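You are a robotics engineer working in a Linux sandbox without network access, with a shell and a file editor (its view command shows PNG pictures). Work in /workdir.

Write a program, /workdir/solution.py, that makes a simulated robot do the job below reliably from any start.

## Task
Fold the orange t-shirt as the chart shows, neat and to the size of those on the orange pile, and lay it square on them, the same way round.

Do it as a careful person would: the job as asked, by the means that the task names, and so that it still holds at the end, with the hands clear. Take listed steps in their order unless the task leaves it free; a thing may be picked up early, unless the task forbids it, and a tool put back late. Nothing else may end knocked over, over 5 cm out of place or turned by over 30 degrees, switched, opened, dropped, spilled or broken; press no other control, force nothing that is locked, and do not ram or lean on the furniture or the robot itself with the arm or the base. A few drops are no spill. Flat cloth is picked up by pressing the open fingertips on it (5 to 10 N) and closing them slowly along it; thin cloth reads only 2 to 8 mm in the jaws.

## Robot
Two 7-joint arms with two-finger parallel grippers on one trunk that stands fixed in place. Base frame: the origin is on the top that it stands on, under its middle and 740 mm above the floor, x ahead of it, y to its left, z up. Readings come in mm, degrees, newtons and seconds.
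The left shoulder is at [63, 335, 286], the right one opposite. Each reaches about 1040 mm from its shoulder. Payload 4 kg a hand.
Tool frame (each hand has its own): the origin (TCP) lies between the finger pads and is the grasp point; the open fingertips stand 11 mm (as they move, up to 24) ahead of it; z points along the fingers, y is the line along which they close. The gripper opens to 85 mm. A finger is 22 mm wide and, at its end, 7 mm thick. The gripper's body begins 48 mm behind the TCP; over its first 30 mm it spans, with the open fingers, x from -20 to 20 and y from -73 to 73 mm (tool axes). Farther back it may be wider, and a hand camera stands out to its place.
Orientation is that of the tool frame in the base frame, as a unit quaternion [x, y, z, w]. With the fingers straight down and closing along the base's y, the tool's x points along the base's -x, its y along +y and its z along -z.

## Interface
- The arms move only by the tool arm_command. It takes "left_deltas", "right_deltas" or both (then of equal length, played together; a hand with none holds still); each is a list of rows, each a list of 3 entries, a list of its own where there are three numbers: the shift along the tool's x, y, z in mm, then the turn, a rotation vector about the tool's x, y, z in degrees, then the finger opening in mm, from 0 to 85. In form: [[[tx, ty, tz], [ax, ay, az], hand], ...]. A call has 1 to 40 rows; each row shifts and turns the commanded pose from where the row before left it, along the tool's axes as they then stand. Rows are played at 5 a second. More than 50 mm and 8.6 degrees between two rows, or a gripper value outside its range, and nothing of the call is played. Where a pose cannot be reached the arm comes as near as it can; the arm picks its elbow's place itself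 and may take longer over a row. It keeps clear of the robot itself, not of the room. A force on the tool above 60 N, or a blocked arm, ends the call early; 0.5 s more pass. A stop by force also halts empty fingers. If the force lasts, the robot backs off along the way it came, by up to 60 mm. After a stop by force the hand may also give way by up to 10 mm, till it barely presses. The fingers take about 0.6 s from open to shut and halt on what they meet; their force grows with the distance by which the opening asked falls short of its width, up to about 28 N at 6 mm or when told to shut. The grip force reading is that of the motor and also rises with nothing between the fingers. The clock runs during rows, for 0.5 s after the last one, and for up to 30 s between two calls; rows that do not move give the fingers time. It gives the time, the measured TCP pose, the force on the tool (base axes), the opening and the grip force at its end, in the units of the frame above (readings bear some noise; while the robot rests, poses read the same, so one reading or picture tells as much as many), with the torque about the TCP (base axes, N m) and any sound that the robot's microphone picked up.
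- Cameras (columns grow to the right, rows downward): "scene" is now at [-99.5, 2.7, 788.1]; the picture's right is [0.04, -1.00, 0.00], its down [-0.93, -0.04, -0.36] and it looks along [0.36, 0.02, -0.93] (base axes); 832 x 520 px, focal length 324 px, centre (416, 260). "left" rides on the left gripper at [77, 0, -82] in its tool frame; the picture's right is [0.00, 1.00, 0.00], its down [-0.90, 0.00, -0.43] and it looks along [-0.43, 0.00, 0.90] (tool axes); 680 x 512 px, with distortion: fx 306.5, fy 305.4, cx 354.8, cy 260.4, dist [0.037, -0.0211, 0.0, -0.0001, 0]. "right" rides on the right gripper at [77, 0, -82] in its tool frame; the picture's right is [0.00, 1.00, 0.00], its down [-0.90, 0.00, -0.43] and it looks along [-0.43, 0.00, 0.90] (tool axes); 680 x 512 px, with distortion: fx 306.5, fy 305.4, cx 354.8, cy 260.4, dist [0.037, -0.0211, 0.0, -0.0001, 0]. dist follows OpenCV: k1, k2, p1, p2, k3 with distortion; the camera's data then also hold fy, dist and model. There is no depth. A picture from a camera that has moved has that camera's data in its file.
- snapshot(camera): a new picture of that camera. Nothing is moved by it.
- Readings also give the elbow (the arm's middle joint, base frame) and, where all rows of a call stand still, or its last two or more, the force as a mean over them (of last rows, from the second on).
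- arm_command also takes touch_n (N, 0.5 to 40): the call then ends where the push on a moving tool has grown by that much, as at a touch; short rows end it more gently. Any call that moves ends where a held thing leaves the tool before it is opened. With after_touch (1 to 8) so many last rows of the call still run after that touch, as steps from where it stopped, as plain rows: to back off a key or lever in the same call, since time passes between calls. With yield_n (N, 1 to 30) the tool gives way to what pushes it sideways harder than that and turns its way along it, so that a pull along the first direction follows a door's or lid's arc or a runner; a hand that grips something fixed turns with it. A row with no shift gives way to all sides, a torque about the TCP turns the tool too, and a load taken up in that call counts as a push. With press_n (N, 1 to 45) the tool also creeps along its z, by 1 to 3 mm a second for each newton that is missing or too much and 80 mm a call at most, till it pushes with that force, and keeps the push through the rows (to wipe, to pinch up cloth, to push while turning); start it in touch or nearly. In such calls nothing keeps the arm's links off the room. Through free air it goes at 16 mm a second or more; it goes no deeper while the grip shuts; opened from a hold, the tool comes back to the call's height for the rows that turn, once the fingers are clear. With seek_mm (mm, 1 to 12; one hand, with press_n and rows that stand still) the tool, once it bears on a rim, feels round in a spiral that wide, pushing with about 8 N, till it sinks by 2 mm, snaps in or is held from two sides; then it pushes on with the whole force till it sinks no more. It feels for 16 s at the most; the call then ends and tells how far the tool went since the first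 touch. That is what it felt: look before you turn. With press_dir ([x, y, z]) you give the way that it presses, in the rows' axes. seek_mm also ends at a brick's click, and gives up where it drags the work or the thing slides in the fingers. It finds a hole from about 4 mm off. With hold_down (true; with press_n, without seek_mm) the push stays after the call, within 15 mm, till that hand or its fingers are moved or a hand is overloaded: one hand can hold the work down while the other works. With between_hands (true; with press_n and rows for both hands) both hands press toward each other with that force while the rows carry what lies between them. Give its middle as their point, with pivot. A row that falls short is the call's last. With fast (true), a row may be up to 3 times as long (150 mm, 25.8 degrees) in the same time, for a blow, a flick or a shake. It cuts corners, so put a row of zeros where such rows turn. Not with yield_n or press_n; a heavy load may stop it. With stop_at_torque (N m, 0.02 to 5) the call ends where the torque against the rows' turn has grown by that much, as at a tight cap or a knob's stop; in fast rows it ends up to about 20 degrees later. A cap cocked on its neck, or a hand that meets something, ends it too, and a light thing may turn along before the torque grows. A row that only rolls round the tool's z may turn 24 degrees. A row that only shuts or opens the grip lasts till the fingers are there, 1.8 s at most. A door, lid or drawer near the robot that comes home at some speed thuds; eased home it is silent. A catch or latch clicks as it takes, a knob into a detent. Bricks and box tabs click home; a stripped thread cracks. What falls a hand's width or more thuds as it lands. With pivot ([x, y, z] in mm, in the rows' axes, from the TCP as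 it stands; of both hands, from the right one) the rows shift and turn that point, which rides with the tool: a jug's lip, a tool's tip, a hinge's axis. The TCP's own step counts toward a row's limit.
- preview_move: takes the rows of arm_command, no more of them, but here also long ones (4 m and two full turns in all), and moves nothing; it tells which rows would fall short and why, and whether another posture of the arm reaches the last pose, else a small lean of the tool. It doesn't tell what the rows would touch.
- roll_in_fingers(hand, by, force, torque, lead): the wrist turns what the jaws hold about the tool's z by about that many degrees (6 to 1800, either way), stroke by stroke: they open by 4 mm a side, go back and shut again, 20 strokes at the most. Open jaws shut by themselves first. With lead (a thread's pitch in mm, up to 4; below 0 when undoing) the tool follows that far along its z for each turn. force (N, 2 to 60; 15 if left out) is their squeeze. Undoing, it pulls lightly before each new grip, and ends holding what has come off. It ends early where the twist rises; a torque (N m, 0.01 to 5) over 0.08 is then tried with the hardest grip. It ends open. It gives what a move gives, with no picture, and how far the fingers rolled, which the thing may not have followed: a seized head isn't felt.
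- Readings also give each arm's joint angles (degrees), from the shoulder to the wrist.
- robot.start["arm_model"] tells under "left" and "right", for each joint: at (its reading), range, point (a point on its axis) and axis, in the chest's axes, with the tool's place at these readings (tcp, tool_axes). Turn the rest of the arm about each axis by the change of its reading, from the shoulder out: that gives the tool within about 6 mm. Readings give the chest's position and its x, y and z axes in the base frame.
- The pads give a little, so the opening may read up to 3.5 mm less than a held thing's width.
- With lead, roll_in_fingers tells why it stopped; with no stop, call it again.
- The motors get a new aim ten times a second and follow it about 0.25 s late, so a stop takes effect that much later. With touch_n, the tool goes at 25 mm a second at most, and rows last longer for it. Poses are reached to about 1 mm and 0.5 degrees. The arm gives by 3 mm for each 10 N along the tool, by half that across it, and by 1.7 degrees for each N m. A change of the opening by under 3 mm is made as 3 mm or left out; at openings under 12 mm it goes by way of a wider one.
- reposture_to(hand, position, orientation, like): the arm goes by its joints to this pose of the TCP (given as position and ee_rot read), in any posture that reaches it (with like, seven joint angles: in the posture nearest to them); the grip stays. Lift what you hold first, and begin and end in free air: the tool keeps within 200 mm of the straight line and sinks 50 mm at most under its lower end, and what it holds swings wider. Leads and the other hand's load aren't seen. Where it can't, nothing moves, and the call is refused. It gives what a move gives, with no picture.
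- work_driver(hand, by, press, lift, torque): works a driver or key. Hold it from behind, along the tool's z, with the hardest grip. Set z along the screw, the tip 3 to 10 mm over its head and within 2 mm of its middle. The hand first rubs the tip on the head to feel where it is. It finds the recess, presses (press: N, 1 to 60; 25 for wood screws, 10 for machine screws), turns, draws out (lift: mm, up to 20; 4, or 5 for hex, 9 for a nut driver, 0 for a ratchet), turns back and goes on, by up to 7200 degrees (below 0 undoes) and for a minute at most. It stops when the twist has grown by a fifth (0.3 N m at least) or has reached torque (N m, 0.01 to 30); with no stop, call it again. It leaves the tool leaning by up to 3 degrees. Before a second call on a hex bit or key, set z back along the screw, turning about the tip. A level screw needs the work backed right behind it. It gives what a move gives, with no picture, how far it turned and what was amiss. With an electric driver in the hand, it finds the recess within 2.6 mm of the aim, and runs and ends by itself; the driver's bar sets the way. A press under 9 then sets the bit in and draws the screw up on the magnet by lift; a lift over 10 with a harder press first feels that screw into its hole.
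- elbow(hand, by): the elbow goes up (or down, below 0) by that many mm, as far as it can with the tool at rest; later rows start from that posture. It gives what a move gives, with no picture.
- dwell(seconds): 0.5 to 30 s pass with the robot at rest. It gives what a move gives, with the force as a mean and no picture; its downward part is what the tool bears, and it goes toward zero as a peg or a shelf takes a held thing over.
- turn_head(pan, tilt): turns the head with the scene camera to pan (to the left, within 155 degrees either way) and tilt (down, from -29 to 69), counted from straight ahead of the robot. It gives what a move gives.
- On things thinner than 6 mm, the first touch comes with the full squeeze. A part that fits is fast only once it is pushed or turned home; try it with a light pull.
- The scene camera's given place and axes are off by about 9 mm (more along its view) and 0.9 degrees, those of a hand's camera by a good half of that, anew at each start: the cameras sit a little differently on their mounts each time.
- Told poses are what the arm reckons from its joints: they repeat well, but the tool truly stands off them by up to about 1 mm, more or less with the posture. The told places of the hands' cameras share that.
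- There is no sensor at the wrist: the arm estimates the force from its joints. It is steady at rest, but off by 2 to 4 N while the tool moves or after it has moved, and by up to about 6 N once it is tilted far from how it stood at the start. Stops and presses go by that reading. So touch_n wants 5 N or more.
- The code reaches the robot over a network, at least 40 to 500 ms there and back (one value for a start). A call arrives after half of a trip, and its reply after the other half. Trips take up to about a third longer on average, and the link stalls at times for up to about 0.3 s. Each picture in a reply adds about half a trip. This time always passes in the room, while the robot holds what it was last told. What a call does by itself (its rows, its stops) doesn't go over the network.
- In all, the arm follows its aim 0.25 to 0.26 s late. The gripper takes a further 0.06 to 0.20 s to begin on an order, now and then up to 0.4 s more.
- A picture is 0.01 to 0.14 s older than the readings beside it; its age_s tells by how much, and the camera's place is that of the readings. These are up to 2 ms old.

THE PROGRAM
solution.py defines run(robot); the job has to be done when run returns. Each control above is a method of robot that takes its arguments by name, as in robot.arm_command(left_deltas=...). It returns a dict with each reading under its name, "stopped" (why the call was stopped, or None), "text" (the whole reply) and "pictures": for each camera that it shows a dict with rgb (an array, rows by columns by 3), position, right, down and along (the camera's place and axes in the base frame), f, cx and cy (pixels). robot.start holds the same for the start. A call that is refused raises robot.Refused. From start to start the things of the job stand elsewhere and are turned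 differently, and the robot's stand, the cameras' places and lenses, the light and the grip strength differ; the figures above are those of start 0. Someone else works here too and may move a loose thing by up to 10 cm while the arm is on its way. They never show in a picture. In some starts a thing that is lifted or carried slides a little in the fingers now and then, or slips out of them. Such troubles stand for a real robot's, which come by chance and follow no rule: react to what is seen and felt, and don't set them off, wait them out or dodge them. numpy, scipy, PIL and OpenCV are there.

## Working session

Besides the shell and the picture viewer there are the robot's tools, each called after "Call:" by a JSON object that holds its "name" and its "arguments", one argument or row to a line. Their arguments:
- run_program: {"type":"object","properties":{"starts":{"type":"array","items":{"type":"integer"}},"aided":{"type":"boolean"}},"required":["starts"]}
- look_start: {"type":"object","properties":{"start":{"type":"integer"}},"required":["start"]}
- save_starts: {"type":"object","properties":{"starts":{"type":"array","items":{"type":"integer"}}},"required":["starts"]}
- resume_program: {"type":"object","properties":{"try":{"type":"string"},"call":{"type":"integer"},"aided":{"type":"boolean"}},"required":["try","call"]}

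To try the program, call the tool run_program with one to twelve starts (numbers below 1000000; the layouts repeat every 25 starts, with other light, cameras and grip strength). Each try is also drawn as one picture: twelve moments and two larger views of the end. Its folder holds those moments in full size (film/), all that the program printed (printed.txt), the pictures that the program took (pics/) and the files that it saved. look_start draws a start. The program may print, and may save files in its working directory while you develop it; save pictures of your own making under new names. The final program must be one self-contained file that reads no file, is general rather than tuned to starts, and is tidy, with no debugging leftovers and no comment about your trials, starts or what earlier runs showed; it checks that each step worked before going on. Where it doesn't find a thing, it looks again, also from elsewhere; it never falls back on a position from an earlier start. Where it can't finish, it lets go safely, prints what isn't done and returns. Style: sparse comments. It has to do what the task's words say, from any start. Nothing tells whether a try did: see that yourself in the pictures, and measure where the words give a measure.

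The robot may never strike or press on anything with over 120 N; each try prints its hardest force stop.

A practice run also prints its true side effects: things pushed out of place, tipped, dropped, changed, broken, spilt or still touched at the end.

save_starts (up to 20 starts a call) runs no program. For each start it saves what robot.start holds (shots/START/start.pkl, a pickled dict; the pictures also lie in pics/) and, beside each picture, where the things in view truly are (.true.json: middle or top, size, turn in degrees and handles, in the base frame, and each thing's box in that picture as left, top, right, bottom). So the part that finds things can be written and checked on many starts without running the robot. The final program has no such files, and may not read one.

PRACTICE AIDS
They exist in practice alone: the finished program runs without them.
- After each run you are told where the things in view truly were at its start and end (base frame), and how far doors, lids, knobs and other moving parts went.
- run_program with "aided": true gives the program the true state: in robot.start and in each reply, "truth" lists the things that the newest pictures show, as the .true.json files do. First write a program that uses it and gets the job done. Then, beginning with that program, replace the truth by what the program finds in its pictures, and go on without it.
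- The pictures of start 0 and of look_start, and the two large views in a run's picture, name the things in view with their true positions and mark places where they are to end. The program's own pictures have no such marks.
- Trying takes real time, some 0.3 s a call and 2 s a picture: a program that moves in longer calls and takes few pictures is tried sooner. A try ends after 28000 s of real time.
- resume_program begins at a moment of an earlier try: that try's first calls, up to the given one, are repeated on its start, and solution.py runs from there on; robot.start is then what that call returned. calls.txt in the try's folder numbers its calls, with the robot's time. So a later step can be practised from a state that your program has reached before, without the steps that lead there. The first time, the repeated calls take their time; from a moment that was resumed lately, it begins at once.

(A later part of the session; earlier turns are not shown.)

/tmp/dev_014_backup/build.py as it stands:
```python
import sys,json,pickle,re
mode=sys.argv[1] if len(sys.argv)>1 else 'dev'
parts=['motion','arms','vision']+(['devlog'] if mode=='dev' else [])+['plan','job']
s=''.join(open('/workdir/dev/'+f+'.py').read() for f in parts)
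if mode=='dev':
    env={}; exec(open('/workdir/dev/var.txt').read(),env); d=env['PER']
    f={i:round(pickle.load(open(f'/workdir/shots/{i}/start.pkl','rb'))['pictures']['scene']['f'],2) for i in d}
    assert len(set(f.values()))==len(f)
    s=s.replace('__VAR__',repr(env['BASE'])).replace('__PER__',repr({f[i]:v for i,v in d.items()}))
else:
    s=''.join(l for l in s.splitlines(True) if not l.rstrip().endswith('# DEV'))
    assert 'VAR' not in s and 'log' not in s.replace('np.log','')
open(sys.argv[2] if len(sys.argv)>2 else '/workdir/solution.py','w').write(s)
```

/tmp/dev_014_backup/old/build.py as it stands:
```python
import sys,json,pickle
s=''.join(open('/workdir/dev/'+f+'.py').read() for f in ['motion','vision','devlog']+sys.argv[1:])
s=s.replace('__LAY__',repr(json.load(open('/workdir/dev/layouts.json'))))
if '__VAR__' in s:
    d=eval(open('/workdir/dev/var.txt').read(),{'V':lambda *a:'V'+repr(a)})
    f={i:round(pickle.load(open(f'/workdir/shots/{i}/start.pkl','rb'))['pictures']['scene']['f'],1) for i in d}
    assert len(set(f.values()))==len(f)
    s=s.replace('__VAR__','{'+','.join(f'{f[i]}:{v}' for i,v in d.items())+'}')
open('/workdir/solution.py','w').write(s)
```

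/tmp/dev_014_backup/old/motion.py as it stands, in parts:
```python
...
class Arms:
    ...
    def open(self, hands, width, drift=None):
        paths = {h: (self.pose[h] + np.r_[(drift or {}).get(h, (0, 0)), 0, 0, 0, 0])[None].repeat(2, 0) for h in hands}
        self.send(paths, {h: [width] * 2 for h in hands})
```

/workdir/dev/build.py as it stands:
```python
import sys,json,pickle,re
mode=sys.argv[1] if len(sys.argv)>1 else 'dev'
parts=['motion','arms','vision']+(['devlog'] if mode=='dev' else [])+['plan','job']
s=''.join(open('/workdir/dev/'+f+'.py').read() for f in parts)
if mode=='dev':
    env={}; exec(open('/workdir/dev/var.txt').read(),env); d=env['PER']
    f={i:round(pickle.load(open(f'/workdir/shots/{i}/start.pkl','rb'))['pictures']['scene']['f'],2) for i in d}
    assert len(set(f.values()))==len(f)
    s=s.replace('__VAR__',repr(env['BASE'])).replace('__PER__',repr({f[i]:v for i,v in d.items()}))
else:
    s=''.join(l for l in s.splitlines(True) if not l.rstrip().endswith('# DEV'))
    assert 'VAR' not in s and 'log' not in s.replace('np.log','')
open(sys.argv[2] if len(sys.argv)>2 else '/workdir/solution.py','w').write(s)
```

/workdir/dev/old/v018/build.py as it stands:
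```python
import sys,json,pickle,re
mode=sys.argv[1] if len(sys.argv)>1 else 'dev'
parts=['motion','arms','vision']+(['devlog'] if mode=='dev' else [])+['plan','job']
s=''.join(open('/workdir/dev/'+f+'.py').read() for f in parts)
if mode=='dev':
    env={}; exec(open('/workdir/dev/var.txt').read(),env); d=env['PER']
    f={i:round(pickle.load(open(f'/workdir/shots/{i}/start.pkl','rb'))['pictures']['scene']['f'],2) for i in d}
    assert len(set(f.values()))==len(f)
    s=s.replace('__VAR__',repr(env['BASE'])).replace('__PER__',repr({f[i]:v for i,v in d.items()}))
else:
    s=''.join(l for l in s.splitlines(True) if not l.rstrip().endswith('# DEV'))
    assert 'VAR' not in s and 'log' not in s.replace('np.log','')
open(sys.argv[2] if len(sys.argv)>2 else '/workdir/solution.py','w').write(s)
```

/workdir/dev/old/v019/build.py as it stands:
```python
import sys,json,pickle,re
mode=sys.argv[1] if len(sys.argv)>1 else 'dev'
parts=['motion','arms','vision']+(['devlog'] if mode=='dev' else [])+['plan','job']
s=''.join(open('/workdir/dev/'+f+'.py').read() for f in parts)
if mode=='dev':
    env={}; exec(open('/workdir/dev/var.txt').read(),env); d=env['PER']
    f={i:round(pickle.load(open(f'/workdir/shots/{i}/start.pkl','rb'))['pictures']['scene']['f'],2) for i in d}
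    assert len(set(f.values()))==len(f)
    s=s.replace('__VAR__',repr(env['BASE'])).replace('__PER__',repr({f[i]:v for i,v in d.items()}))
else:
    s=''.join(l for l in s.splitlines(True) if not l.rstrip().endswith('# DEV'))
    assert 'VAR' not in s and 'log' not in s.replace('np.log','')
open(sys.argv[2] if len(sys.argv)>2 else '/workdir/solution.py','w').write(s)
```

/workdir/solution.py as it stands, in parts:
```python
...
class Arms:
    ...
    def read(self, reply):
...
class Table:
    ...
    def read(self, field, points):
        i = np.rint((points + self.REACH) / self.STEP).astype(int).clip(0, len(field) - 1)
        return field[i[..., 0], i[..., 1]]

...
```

```bash
cd /workdir; cat dev/vision.py
```

```text
# ---------------------------------------------------------------- vision

# The flat shirt, in a frame at the middle of its hem; side is always the sign of v on the side meant.
LENGTH, SHOULDER_LINE, HALF_WIDTH, COLLAR_TIP, SLEEVE = 480., 468., 176., 54., vec(365, 262)
OUTLINE = vec((0, HALF_WIDTH), (287, HALF_WIDTH), (287, 215), SLEEVE, (415, 205), (LENGTH, COLLAR_TIP))
OUTLINE = np.r_[OUTLINE, OUTLINE[::-1] * vec(1, -1)]


class View:
    """A picture with its camera; error is the mount's shift (mm) and turn (degrees) in camera axes."""

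    def __init__(self, picture, error=np.zeros(6)):
        self.picture, self.rgb = picture, np.ascontiguousarray(picture["rgb"])
        axes = np.array([picture["right"], picture["down"], picture["along"]], float).T
        self.place = np.array(picture["position"], float) + axes @ error[:3]
        self.axes = axes @ Rotation.from_rotvec(error[3:], degrees=True).as_matrix()
        self.focal = vec(picture["f"], picture.get("fy", picture["f"]))
        self.centre = vec(picture["cx"], picture["cy"])
        self.dist = np.array(picture.get("dist", np.zeros(5)), float)

    def pixels(self, points):
        d = (np.asarray(points, float) - self.place) @ self.axes
        p = d[..., :2] / d[..., 2:].clip(1)
        r2 = (p * p).sum(-1, keepdims=True)
        k1, k2, p1, p2, k3 = self.dist
        q = p * (1 + r2 * (k1 + r2 * (k2 + r2 * k3)) + 2 * (p @ vec(p2, p1))[..., None]) + r2 * vec(p2, p1)
        return np.where(r2 < 3, q * self.focal + self.centre, -1e3)

    def ground(self, pixels, z):
        p = ((np.asarray(pixels, float) - self.centre) / self.focal).reshape(-1, 1, 2)
        p = cv2.undistortPoints(p, np.eye(3), self.dist).reshape(-1, 2)
        rays = np.c_[p, np.ones(len(p))] @ self.axes.T
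        hits = self.place + rays * ((z - self.place[2]) / rays[:, 2:].clip(None, -1e-3))
        return hits[:, :2].reshape(np.shape(pixels))

    def sample(self, image, grid, z):
        """The image at a grid of points on the level z; zero outside the picture."""
        p = self.pixels(raised(grid, z)).astype(np.float32)
        return cv2.remap(image, p[..., 0], p[..., 1], cv2.INTER_LINEAR)

    def orange(self):
        """Above 0.5 on orange cloth."""
        r, g, b = np.moveaxis(cv2.GaussianBlur(self.rgb.astype(np.float32), (0, 0), .7), -1, 0)
        return ((r - g) / (r + g + 12) / .44).clip(0, 1) * (b < .62 * r + 8)

    def cloth(self, grid, z):
        """1 on orange cloth, -1 on anything light, 0 where black fingers or the picture's rim hide it."""
        red = self.rgb[..., 0].astype(np.float32)
        light = self.sample(cv2.erode(red, np.ones((7, 7))), grid, z) > .6 * np.percentile(red, 80)
        return np.where(self.sample(self.orange(), grid, z) > .5, 1., -1. * light)

    def coloured(self):
        """Above 0.5 on anything of a strong colour."""
        rgb = cv2.GaussianBlur(self.rgb.astype(np.float32), (0, 0), 1.)
        return np.ptp(rgb, axis=-1) / (rgb.max(-1) + 30) * 1.15

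    def blanked(self, points):
        """Paints over what lies within these points' hull."""
        self.rgb = cv2.fillConvexPoly(self.rgb.copy(), np.int32(hull(self.pixels(points))), (90, 90, 90))
        return self

    def outlines(self, z, least, measure=orange):
        """The orange patches' outlines on the level z, largest first."""
        fine = cv2.resize(measure(self), None, fx=2, fy=2, interpolation=cv2.INTER_LINEAR) > .5
        contours = cv2.findContours(fine.astype(np.uint8), cv2.RETR_EXTERNAL, cv2.CHAIN_APPROX_NONE)[0]
        shapes = [self.ground((c[:, 0] - .5) / 2, z) for c in contours if len(c) > 40]
        return [evenly(s) for s in sorted(shapes, key=area, reverse=True) if least < area(s) < 3e5]


def area(outline):
    return cv2.contourArea(outline.astype(np.float32))


def hull(outline):
    return cv2.convexHull(outline.astype(np.float32))[:, 0].astype(float)


def depth_in(outline, points):
    """How far inside the outline each point lies; below zero outside."""
    contour = outline.astype(np.float32)
    depths = [cv2.pointPolygonTest(contour, (float(x), float(y)), True) for x, y in points.reshape(-1, 2)]
    return np.reshape(depths, points.shape[:-1])


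def along(polygon, step):
    loop = np.vstack([polygon, polygon[:1]])
    run = np.r_[0, np.cumsum(norm(np.diff(loop, axis=0)))]
    return np.stack([np.interp(np.arange(0, run[-1], step), run, column) for column in loop.T], -1)


def evenly(outline):
    """Smoothed, anticlockwise, with a point every 2 mm."""
    loop = along(ndimage.gaussian_filter1d(outline, 1.5, axis=0, mode="wrap"), 2.)
    return loop if cv2.contourArea(loop.astype(np.float32), True) > 0 else loop[::-1]


def fit_line(points):
    """A point on the line and its direction, heedless of strays."""
    dx, dy, x, y = cv2.fitLine(points.astype(np.float32), cv2.DIST_WELSCH, 3, .01, .01).ravel()
    return vec(x, y), vec(dx, dy)


def crossing(a, b):
    return a[0] + a[1] * (left_of(b[1]) @ (b[0] - a[0])) / (left_of(b[1]) @ a[1])


def corners(loop, wavy, reach=30):
    """Sharp corners whose sides are no more wavy than that: (point, inward direction, place along the outline)."""
    before, after = np.roll(loop, reach, 0) - loop, np.roll(loop, -reach, 0) - loop
    opening = (angle(before) - angle(after)) % 360
    found = []
    for i in np.flatnonzero((opening == ndimage.minimum_filter1d(opening, 41, mode="wrap")) & (opening < 122)):
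        sides = [loop[(i + s * np.arange(5, reach + 6)) % len(loop)] for s in (-1, 1)]
        lines = [fit_line(s) for s in sides]
        bow = max(abs((s - p) @ left_of(d)).max() for s, (p, d) in zip(sides, lines))
        point = crossing(*lines)
        if bow < wavy and norm(point - loop[i]) < 8 + wavy:
            found.append((point, unit(unit(before[i]) + unit(after[i])), 2. * i))
    return found


# The hem's corners as the wearer's right and left one, and the directions from them into the cloth.
Hem = namedtuple("Hem", "corners inward outline")


def find_hem(view, wavy=4):
    found = []
    for loop in view.outlines(3., 40000.):
        for a, b in product(corners(loop, wavy), repeat=2):
            span, run = norm(a[0] - b[0]), (b[2] - a[2]) % (2. * len(loop))
            if 280 < span < 390 and run < 1.2 * span:
                found.append((abs(span - 335) + abs(run - 350), Hem(vec(b[0], a[0]), vec(b[1], a[1]), loop)))
    return min(found, key=lambda f: f[0])[1] if found else None


def find_neck(loop, expected):
    """The frame at the middle between the collar's tips; of all notches, the one most like the expected."""
    bulges = np.sort(cv2.convexHull(loop.astype(np.float32), returnPoints=False).ravel())
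    found = []
    for i, j in zip(bulges, np.roll(bulges, -1)):
        arc = loop[np.arange(i, i + (j - i) % len(loop) + 1) % len(loop)]
        neck = Frame((arc[0] + arc[-1]) / 2, angle(arc[-1] - arc[0]) - 90)
        shift, turn = norm(neck.origin - expected.origin), abs(wrap(neck.degrees - expected.degrees))
        if 70 < norm(arc[-1] - arc[0]) < 135 and 7 < -neck.local(arc)[:, 0].min() < 45 and shift < 190 and turn < 45:
            found.append((shift + 3 * turn, neck))
    if found:
        return min(found, key=lambda f: f[0])[1]
    # With one tip bent over, the other one still stands out.
    u, v = max(expected.local(loop), key=lambda point: point[0] - .1 * abs(point[1]))
    if abs(u) > 70 or abs(abs(v) - COLLAR_TIP) > 40:
        raise Failed("the shirt's collar is not to be seen")
    return Frame(expected.at(u, v - np.sign(v) * COLLAR_TIP), expected.degrees)


def border(points, axis, sign, low, high):
    """The outermost coordinate `axis` of an outline, as a line in the other one from low to high."""
    bands = [points[abs(points[:, 1 - axis] - at) < 2.5] for at in np.arange(low, high, 4.)]
    rim = [band[(sign * band[:, axis]).argmax()][[1 - axis, axis]] for band in bands if len(band)]
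    if len(rim) < 4:
        raise Failed("an edge of the shirt is not where it should be")
    x, y = np.transpose(rim)
    return np.poly1d(tuple(siegelslopes(y, x)))


def front_edge(view, on_table):
    """The longest straight border, light inside, that has all the given points inside."""
    grid = on_table.mean(0) + lattice(*[np.arange(-700, 701, 4)] * 2)
    grey = view.sample(view.rgb.astype(np.float32).mean(-1), grid, 0.)
    plain = ndimage.minimum_filter((grey > 0) & (view.sample(view.orange(), grid, 0.) < .4), 9)
    fall = -np.stack(np.gradient(ndimage.gaussian_filter(np.log(grey + 4), 1.2)), -1)
    steep = norm(fall)
    ridge = plain & (steep > .02) & (steep > .8 * ndimage.maximum_filter(steep, 3))
    points, directions = grid[ridge], angle(fall[ridge])
    best = np.zeros(len(points), bool)
    for degrees in np.arange(0, 360, .7):
        offsets = points @ way(degrees)
        fits = (abs(wrap(directions - degrees)) < 15) & (offsets > (on_table @ way(degrees)).max())
        if fits.sum() > best.sum():
            counts = np.convolve(np.bincount((offsets[fits] // 4 + 400).astype(int)), [1, 1, 1])
            fits &= abs(offsets - (counts.argmax() - 400.5) * 4) < 6
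            best = max(best, fits, key=np.sum)
    if best.sum() < 120:
        return None
    point, direction = fit_line(points[best])
    inward = left_of(direction) * np.sign(left_of(direction) @ (on_table.mean(0) - point))
    return Frame(point, angle(inward))


def find_spread(loop, expected, side):
    """The spread shirt's frame, from its neck, its hem and, unless side is 0, the flank on that side."""
    neck = find_neck(loop, Frame(expected.at(LENGTH), expected.degrees))
    degrees = expected.degrees if abs(wrap(neck.degrees - expected.degrees)) < 15 else neck.degrees
    frame = Frame(neck.origin - LENGTH * way(degrees), degrees)
    for _ in range(3):
        points = frame.local(loop)
        middle = side and side * (max(side * border(points, 1, side, *u)(20) for u in ((20, 120), (40, 240))) - HALF_WIDTH)
        origin = frame.at(border(points, 0, -1, -70, 70)(0), middle)
        frame = Frame(origin, angle(neck.origin - origin))
    return frame


def find_strip(loop, expected, sides, crease):
    """The shirt's frame, from its hem and the creases on those sides."""
    middle = sum(border(expected.local(loop), 1, side, 20, 430) - side * crease for side in sides) / len(sides)
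    frame = Frame(expected.at(0., middle(0)), expected.degrees + np.degrees(np.arctan(middle[1])))
    return Frame(frame.at(border(frame.local(loop), 0, -1, -70, 70)(0)), frame.degrees)


def lying(views, grid, z):
    """Where one view shows cloth and none the bare table."""
    votes = np.array([view.cloth(grid, z) for view in views])
    log_votes(votes)  # DEV
    return (votes.max(0) > 0) & (votes.min(0) >= 0)


def find_shoulders(views, expected):
    """The frame in the middle of the shoulders' line."""
    grid = lattice(np.arange(-130, 90), np.arange(-170, 171))
    mask = ndimage.binary_opening(lying(views, expected.world(grid), 5.), iterations=2)
    contours = cv2.findContours(mask.astype(np.uint8), cv2.RETR_EXTERNAL, cv2.CHAIN_APPROX_NONE)[0]
    if not contours:
        raise Failed("the shoulders are not to be seen")
    points = max(contours, key=cv2.contourArea)[:, 0, ::-1] + grid[0, 0]
    front = points[:, 0].max()
    middle = np.mean([border(points, 1, side, front - 85, front - 35)(front - 45) for side in (-1, 1)])
    ends = vec(*[border(points, 0, 1, middle + v - 12, middle + v + 12)(middle + v) for v in (-76, 76)]) - 2
    slant = np.degrees(np.arctan((ends[1] - ends[0]) / 152))
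    return Frame(expected.at(ends.mean(), middle), expected.degrees - np.clip(slant, -6, 6))


# A folded shirt: its frame stands in the middle, mark is the middle of its round print.
Folded = namedtuple("Folded", "frame length width mark")


def box_corners(box, margin=0.):
    return box.frame.world((vec(box.length, box.width) / 2 + margin) * vec((1, 1), (1, -1), (-1, -1), (-1, 1)))


def fit_box(loop, degrees):
    rim = along(hull(loop), 2.)
    box = Frame(rim.mean(0), degrees)
    for _ in range(2):
        ends = [border(box.local(rim), 0, sign, -70, 70) for sign in (-1, 1)]
        flanks = [border(box.local(rim), 1, sign, -80, 80) for sign in (-1, 1)]
        slant = np.degrees(np.arctan((sum(flanks)[1] - sum(ends)[1]) / 4))
        box = Frame(box.at(sum(ends)(0) / 2, sum(flanks)(0) / 2), box.degrees + slant)
    return Folded(box, (ends[1] - ends[0])(0), (flanks[1] - flanks[0])(0), None)


def find_folded(loop, degrees):
    """The box of a shirt that lies face down: longer than wide, with the neck's notch ahead, and near that direction."""
    def likeness(box):
        notch = box.length / 2 - border(box.frame.local(loop), 0, 1, -14, 14)(0)
        return min(notch, 12) + (box.length - box.width) / 5 - abs(wrap(box.frame.degrees - degrees)) / 15

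    square = cv2.minAreaRect(loop.astype(np.float32))[2]
    return max((fit_box(loop, degrees + wrap(square + turn - degrees)) for turn in (0, 90, 180, 270)), key=likeness)


def find_print(view, rim, z):
    """The middle of the round print inside a convex outline."""
    grid = lattice(*[np.arange(low, high, 1.5) for low, high in zip(rim.min(0), rim.max(0))])
    inside = cv2.fillConvexPoly(np.zeros(grid.shape[:2], np.uint8), np.int32((rim - grid[0, 0]) / 1.5)[:, ::-1], 1)
    room = 1.5 * ndimage.distance_transform_edt(inside & (view.sample(view.orange(), grid, z) < .5))
    return grid[room > .7 * room.max()].mean(0) if 35 < room.max() < 65 else None


def find_pile(view, z, near):
    """The top shirt's print lies toward its fold end."""
    for loop in sorted(view.outlines(z, 22000.), key=lambda o: norm(o.mean(0) - near)):
        rim = hull(loop)
        middle, sides, degrees = cv2.minAreaRect(rim.astype(np.float32))
        boxy = 160 < min(sides) and max(sides) < 320 and area(rim) > .86 * np.prod(sides)
        mark = find_print(view, rim, z) if boxy else None
        if mark is not None:
            return fit_box(loop, degrees + 90 * round(wrap(angle(middle - mark) - degrees) / 90))._replace(mark=mark)
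    return None
```

```bash
cd /workdir; python3 dev/build.py final; python3 - <<'E'
import ast,builtins,symtable
s=open('/workdir/solution.py').read(); g={}; exec(compile(s,'solution.py','exec'),g)
def walk(t):
    for x in t.get_symbols():
        if x.is_global() and x.is_referenced() and x.get_name() not in g and not hasattr(builtins,x.get_name()): print('undefined',x.get_name(),t.get_name())
    for c in t.get_children(): walk(c)
walk(symtable.symtable(s,'s','exec'))
tree=ast.parse(s); import re
for n in ast.walk(tree):
    if isinstance(n,(ast.FunctionDef,ast.ClassDef)) and len(re.findall(r'\b'+n.name+r'\b',s))<2: print('unused',n.name)
for a in set(re.findall(r'self\.(\w+)',s)):
    if len(re.findall(r'\.'+a+r'\b',s))<2 and f'def {a}' not in s: print('attr once',a)
print(re.findall(r'self\.(?:last|seen|hook|n|note|table_args)\b',s))
E
tail -32 solution.py; cp solution.py dev/old/final034.py
```

```text
undefined y top
undefined low top
undefined r top
['self.seen', 'self.seen', 'self.seen']
    def attempt(self, step, *args):
        """A step that fails is undone, as far as the hands still hold it, and begun again with a new look."""
        for self.tries in range(3):
            try:
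                return step(*args)
            except Failed:
                self.arms.put_back()
                if self.tries == 2:
                    raise

    def work(self):
        self.attempt(self.survey)
        self.attempt(self.spread)
        self.attempt(self.fold_side, self.side)
        if apart(self.first, self.second):
            self.attempt(self.slide, self.second, [self.side])
        self.attempt(self.fold_side, -self.side)
        self.attempt(self.fold_hem)
        self.attempt(self.bring_round)
        self.attempt(self.stack)
        self.attempt(self.inspect)


def run(robot):
    job = Job(robot)
    try:
        job.work()
    except (Failed, robot.Refused) as trouble:
        print("Not done:", trouble)
        job.arms.let_go()
        with suppress(Failed, robot.Refused):
            job.park()
```

Call:
{"name": "run_program", "arguments": {
  "starts": [315,305,320,300,323,311,302,307,310,318,321,340]
}}

```text
start 315: the program ran to its end; ended at 531 s after 180 calls; force stops 0; side effects: none; picture: runs/034_start315/film.png
truly, at the start (base frame, mm): orange t-shirt middle [148.0, -167.0, 23.0], its own corners (two of the hem, then the upper outer ends) [[335.0, -54.0, 2.0], [247.0, -370.0, 2.0], [44.0, -192.0, 1.0], [54.0, -109.0, 1.0]], the middle of its top edge [82.0, -181.0, 35.0], 38% lying open; folded orange t-shirt middle [187.0, -582.0, 31.0], turned 113.0 degrees; folded orange t-shirt middle [189.0, -587.0, 10.0], turned 110.0 degrees
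truly, at the end (base frame, mm): orange t-shirt middle [198.0, -581.0, 53.0], its own corners (two of the hem, then the upper outer ends) [[119.0, -670.0, 55.0], [70.0, -577.0, 54.0], [195.0, -625.0, 48.0], [175.0, -601.0, 50.0]], the middle of its top edge [85.0, -625.0, 49.0], 28% lying open; folded orange t-shirt middle [186.0, -582.0, 31.0], turned 113.0 degrees; folded orange t-shirt middle [189.0, -587.0, 10.0], turned 110.0 degrees

start 305: the program ran to its end; ended at 641 s after 220 calls; force stops 0; side effects: none; picture: runs/034_start305/film.png
truly, at the start (base frame, mm): orange t-shirt middle [245.0, 168.0, 23.0], its own corners (two of the hem, then the upper outer ends) [[174.0, -39.0, 2.0], [39.0, 260.0, 2.0], [308.0, 254.0, 1.0], [354.0, 183.0, 1.0]], the middle of its top edge [286.0, 221.0, 35.0], 38% lying open; folding chart middle [532.0, 75.0, 133.0], turned -70.0 degrees; folded orange t-shirt middle [152.0, 526.0, 31.0], turned -77.0 degrees; folded orange t-shirt middle [151.0, 535.0, 10.0], turned -80.0 degrees
truly, at the end (base frame, mm): orange t-shirt middle [141.0, 534.0, 54.0], its own corners (two of the hem, then the upper outer ends) [[219.0, 611.0, 44.0], [235.0, 508.0, 47.0], [183.0, 534.0, 50.0], [211.0, 498.0, 53.0]], the middle of its top edge [265.0, 586.0, 35.0], 29% lying open; folded orange t-shirt middle [152.0, 526.0, 31.0], turned -77.0 degrees; spray starch can middle [680.0, -400.0, 102.0], turned -114.0 degrees; folded orange t-shirt middle [151.0, 535.0, 10.0], turned -80.0 degrees
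Not done: the shirt does not lie square on the pile

start 320: the program ran to its end; ended at 484 s after 190 calls; force stops 0; side effects: none; picture: runs/034_start320/film.png
truly, at the start (base frame, mm): orange t-shirt middle [61.0, -161.0, 23.0], its own corners (two of the hem, then the upper outer ends) [[209.0, 0.0, 2.0], [213.0, -328.0, 2.0], [-31.0, -215.0, 1.0], [-45.0, -132.0, 1.0]], the middle of its top edge [2.0, -193.0, 35.0], 38% lying open
truly, at the end (base frame, mm): orange t-shirt middle [136.0, -552.0, 54.0], its own corners (two of the hem, then the upper outer ends) [[27.0, -603.0, 57.0], [21.0, -513.0, 63.0], [113.0, -601.0, 51.0], [97.0, -567.0, 50.0]], the middle of its top edge [18.0, -557.0, 52.0], 27% lying open; folded orange t-shirt middle [124.0, -547.0, 31.0], turned 94.0 degrees; folded orange t-shirt middle [124.0, -553.0, 10.0], turned 91.0 degrees

start 300: the program ran to its end; ended at 497 s after 195 calls; force stops 0; side effects: none; picture: runs/034_start300/film.png
truly, at the start (base frame, mm): orange t-shirt middle [66.0, -145.0, 23.0], its own corners (two of the hem, then the upper outer ends) [[191.0, 34.0, 2.0], [239.0, -290.0, 2.0], [-18.0, -210.0, 1.0], [-43.0, -130.0, 1.0]], the middle of its top edge [12.0, -184.0, 34.0], 38% lying open; folded orange t-shirt middle [114.0, -535.0, 31.0], turned 108.0 degrees; folded orange t-shirt middle [116.0, -544.0, 10.0], turned 105.0 degrees
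truly, at the end (base frame, mm): orange t-shirt middle [123.0, -535.0, 54.0], its own corners (two of the hem, then the upper outer ends) [[26.0, -586.0, 49.0], [-2.0, -516.0, 57.0], [122.0, -587.0, 54.0], [83.0, -554.0, 51.0]], the middle of its top edge [3.0, -556.0, 44.0], 27% lying open; folded orange t-shirt middle [114.0, -535.0, 31.0], turned 108.0 degrees; folded orange t-shirt middle [116.0, -544.0, 10.0], turned 105.0 degrees

start 323: the program ran to its end; ended at 584 s after 210 calls; force stops 0; side effects: none; picture: runs/034_start323/film.png
truly, at the start (base frame, mm): orange t-shirt middle [146.0, -101.0, 23.0], its own corners (two of the hem, then the upper outer ends) [[204.0, 109.0, 2.0], [357.0, -181.0, 2.0], [88.0, -191.0, 1.0], [38.0, -123.0, 1.0]], the middle of its top edge [107.0, -156.0, 35.0], 38% lying open; folded orange t-shirt middle [484.0, -312.0, 31.0], turned 141.0 degrees; folded orange t-shirt middle [489.0, -317.0, 10.0], turned 138.0 degrees
truly, at the end (base frame, mm): orange t-shirt middle [472.0, -320.0, 53.0], its own corners (two of the hem, then the upper outer ends) [[451.0, -450.0, 45.0], [372.0, -373.0, 48.0], [435.0, -356.0, 47.0], [456.0, -322.0, 55.0]], the middle of its top edge [383.0, -383.0, 50.0], 28% lying open; folded orange t-shirt middle [484.0, -312.0, 31.0], turned 141.0 degrees; folded orange t-shirt middle [489.0, -317.0, 10.0], turned 138.0 degrees

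start 311: the program ran to its end; ended at 513 s after 196 calls; force stops 0; side effects: none; picture: runs/034_start311/film.png
truly, at the start (base frame, mm): orange t-shirt middle [96.0, -185.0, 23.0], its own corners (two of the hem, then the upper outer ends) [[229.0, -12.0, 2.0], [262.0, -339.0, 2.0], [9.0, -247.0, 1.0], [-12.0, -165.0, 1.0]], the middle of its top edge [40.0, -222.0, 35.0], 38% lying open; folded orange t-shirt middle [119.0, -541.0, 31.0], turned 118.0 degrees; folded orange t-shirt middle [122.0, -543.0, 10.0], turned 115.0 degrees
truly, at the end (base frame, mm): orange t-shirt middle [128.0, -530.0, 54.0], its own corners (two of the hem, then the upper outer ends) [[60.0, -604.0, 60.0], [12.0, -541.0, 72.0], [123.0, -593.0, 56.0], [91.0, -560.0, 51.0]], the middle of its top edge [31.0, -569.0, 61.0], 26% lying open; folded orange t-shirt middle [119.0, -541.0, 31.0], turned 118.0 degrees; folded orange t-shirt middle [122.0, -543.0, 10.0], turned 115.0 degrees

start 302: the program ran to its end; ended at 450 s after 179 calls; force stops 0; side effects: none; picture: runs/034_start302/film.png
truly, at the start (base frame, mm): orange t-shirt middle [177.0, -177.0, 23.0], its own corners (two of the hem, then the upper outer ends) [[353.0, -46.0, 2.0], [296.0, -369.0, 2.0], [77.0, -212.0, 1.0], [79.0, -128.0, 1.0]], the middle of its top edge [113.0, -197.0, 35.0], 37% lying open; folded orange t-shirt middle [225.0, -543.0, 31.0], turned 103.0 degrees; folded orange t-shirt middle [225.0, -553.0, 10.0], turned 100.0 degrees
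truly, at the end (base frame, mm): orange t-shirt middle [222.0, -545.0, 52.0], its own corners (two of the hem, then the upper outer ends) [[133.0, -622.0, 51.0], [94.0, -501.0, 58.0], [189.0, -508.0, 50.0], [191.0, -549.0, 50.0]], the middle of its top edge [105.0, -544.0, 51.0], 30% lying open; folded orange t-shirt middle [224.0, -543.0, 31.0], turned 103.0 degrees; folded orange t-shirt middle [225.0, -553.0, 10.0], turned 100.0 degrees

start 307: the program ran to its end; ended at 478 s after 180 calls; force stops 0; side effects: none; picture: runs/034_start307/film.png
truly, at the start (base frame, mm): orange t-shirt middle [116.0, -187.0, 23.0], its own corners (two of the hem, then the upper outer ends) [[260.0, -23.0, 2.0], [272.0, -350.0, 2.0], [25.0, -243.0, 1.0], [9.0, -161.0, 1.0]], the middle of its top edge [58.0, -221.0, 35.0], 38% lying open; folded orange t-shirt middle [210.0, -549.0, 31.0], turned 69.0 degrees; folded orange t-shirt middle [211.0, -555.0, 10.0], turned 67.0 degrees
truly, at the end (base frame, mm): orange t-shirt middle [217.0, -559.0, 53.0], its own corners (two of the hem, then the upper outer ends) [[106.0, -533.0, 56.0], [134.0, -482.0, 52.0], [186.0, -586.0, 50.0], [203.0, -563.0, 50.0]], the middle of its top edge [113.0, -508.0, 48.0], 27% lying open; folded orange t-shirt middle [210.0, -549.0, 31.0], turned 70.0 degrees; folded orange t-shirt middle [211.0, -555.0, 10.0], turned 67.0 degrees

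start 310: the program ran to its end; ended at 509 s after 182 calls; force stops 0; side effects: none; picture: runs/034_start310/film.png
truly, at the start (base frame, mm): orange t-shirt middle [155.0, -205.0, 23.0], its own corners (two of the hem, then the upper outer ends) [[340.0, -89.0, 2.0], [257.0, -406.0, 2.0], [52.0, -232.0, 1.0], [60.0, -148.0, 1.0]], the middle of its top edge [89.0, -220.0, 35.0], 38% lying open; folded orange t-shirt middle [165.0, -574.0, 31.0], turned 67.0 degrees; folded orange t-shirt middle [166.0, -582.0, 10.0], turned 64.0 degrees
truly, at the end (base frame, mm): orange t-shirt middle [176.0, -574.0, 52.0], its own corners (two of the hem, then the upper outer ends) [[54.0, -574.0, 51.0], [92.0, -490.0, 49.0], [138.0, -612.0, 52.0], [125.0, -576.0, 49.0]], the middle of its top edge [64.0, -524.0, 45.0], 29% lying open; folded orange t-shirt middle [165.0, -574.0, 31.0], turned 67.0 degrees; folded orange t-shirt middle [166.0, -582.0, 10.0], turned 64.0 degrees

start 318: the program ran to its end; ended at 485 s after 176 calls; force stops 0; side effects: none; picture: runs/034_start318/film.png
truly, at the start (base frame, mm): orange t-shirt middle [121.0, -178.0, 23.0], its own corners (two of the hem, then the upper outer ends) [[313.0, -73.0, 2.0], [211.0, -385.0, 2.0], [16.0, -199.0, 1.0], [30.0, -116.0, 1.0]], the middle of its top edge [54.0, -189.0, 35.0], 37% lying open; folded orange t-shirt middle [223.0, -596.0, 31.0], turned 70.0 degrees; folded orange t-shirt middle [224.0, -602.0, 10.0], turned 67.0 degrees
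truly, at the end (base frame, mm): orange t-shirt middle [237.0, -606.0, 54.0], its own corners (two of the hem, then the upper outer ends) [[120.0, -611.0, 60.0], [151.0, -505.0, 52.0], [197.0, -648.0, 51.0], [225.0, -599.0, 50.0]], the middle of its top edge [132.0, -560.0, 50.0], 27% lying open; folded orange t-shirt middle [223.0, -596.0, 31.0], turned 70.0 degrees; folded orange t-shirt middle [224.0, -602.0, 10.0], turned 67.0 degrees

start 321: the program ran to its end; ended at 454 s after 175 calls; force stops 0; side effects: none; picture: runs/034_start321/film.png
truly, at the start (base frame, mm): orange t-shirt middle [181.0, -169.0, 23.0], its own corners (two of the hem, then the upper outer ends) [[345.0, -24.0, 2.0], [314.0, -351.0, 2.0], [83.0, -212.0, 1.0], [78.0, -128.0, 1.0]], the middle of its top edge [118.0, -194.0, 35.0], 38% lying open; folded orange t-shirt middle [241.0, -556.0, 31.0], turned 100.0 degrees; folded orange t-shirt middle [241.0, -566.0, 10.0], turned 97.0 degrees
truly, at the end (base frame, mm): orange t-shirt middle [240.0, -557.0, 53.0], its own corners (two of the hem, then the upper outer ends) [[141.0, -611.0, 51.0], [116.0, -532.0, 58.0], [219.0, -610.0, 51.0], [231.0, -574.0, 51.0]], the middle of its top edge [129.0, -574.0, 57.0], 27% lying open; folded orange t-shirt middle [241.0, -556.0, 31.0], turned 100.0 degrees; folded orange t-shirt middle [241.0, -566.0, 10.0], turned 97.0 degrees

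start 340: the program ran to its end; ended at 466 s after 178 calls; force stops 0; side effects: none; picture: runs/034_start340/film.png
truly, at the start (base frame, mm): orange t-shirt middle [148.0, -167.0, 23.0], its own corners (two of the hem, then the upper outer ends) [[335.0, -54.0, 2.0], [247.0, -370.0, 2.0], [44.0, -192.0, 1.0], [54.0, -109.0, 1.0]], the middle of its top edge [82.0, -181.0, 35.0], 38% lying open; folded orange t-shirt middle [187.0, -582.0, 31.0], turned 113.0 degrees; folded orange t-shirt middle [189.0, -587.0, 10.0], turned 110.0 degrees
truly, at the end (base frame, mm): orange t-shirt middle [198.0, -578.0, 53.0], its own corners (two of the hem, then the upper outer ends) [[123.0, -671.0, 56.0], [78.0, -580.0, 60.0], [194.0, -635.0, 50.0], [166.0, -597.0, 51.0]], the middle of its top edge [124.0, -602.0, 71.0], 28% lying open; folded orange t-shirt middle [186.0, -582.0, 31.0], turned 113.0 degrees; folded orange t-shirt middle [189.0, -587.0, 10.0], turned 110.0 degrees
```

```bash
cd /workdir; ls runs | grep 034; ls runs/034_start340 runs/034_start340/film runs/034_start340/pics | head -100; cat runs/034_start*/printed.txt | head -100
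```

```text
034_start300
034_start302
034_start305
034_start307
034_start310
034_start311
034_start315
034_start318
034_start320
034_start321
034_start323
034_start340
runs/034_start340:
calls.txt
film
film.png
pics
printed.txt
solution.py

runs/034_start340/film:
00_0s.png
01_27s.png
02_91s.png
03_116s.png
04_145s.png
05_178s.png
06_201s.png
07_235s.png
08_287s.png
09_323s.png
10_420s.png
11_466s.png

runs/034_start340/pics:
000_left.json
000_left.png
000_right.json
000_right.png
000_scene.json
000_scene.png
006_scene.json
006_scene.png
008_right.json
008_right.png
011_right.json
011_right.png
014_right.json
014_right.png
017_right.json
017_right.png
020_right.json
020_right.png
024_left.json
024_left.png
027_left.json
027_left.png
031_left.json
031_left.png
037_scene.json
037_scene.png
043_scene.json
043_scene.png
058_scene.json
058_scene.png
059_scene.json
059_scene.png
067_scene.json
067_scene.png
079_scene.json
079_scene.png
080_scene.json
080_scene.png
085_scene.json
085_scene.png
093_scene.json
093_scene.png
094_scene.json
094_scene.png
097_scene.json
097_scene.png
111_scene.json
111_scene.png
112_scene.json
112_scene.png
113_scene.json
113_scene.png
117_scene.json
117_scene.png
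125_scene.json
125_scene.png
126_scene.json
126_scene.png
131_scene.json
131_scene.png
136_left.json
136_left.png
137_right.json
137_right.png
145_scene.json
145_scene.png
147_right.json
147_right.png
153_scene.json
153_scene.png
160_scene.json
160_scene.png
163_right.json
163_right.png
167_right.json
167_right.png
169_right.json
Not done: the shirt does not lie square on the pile
```

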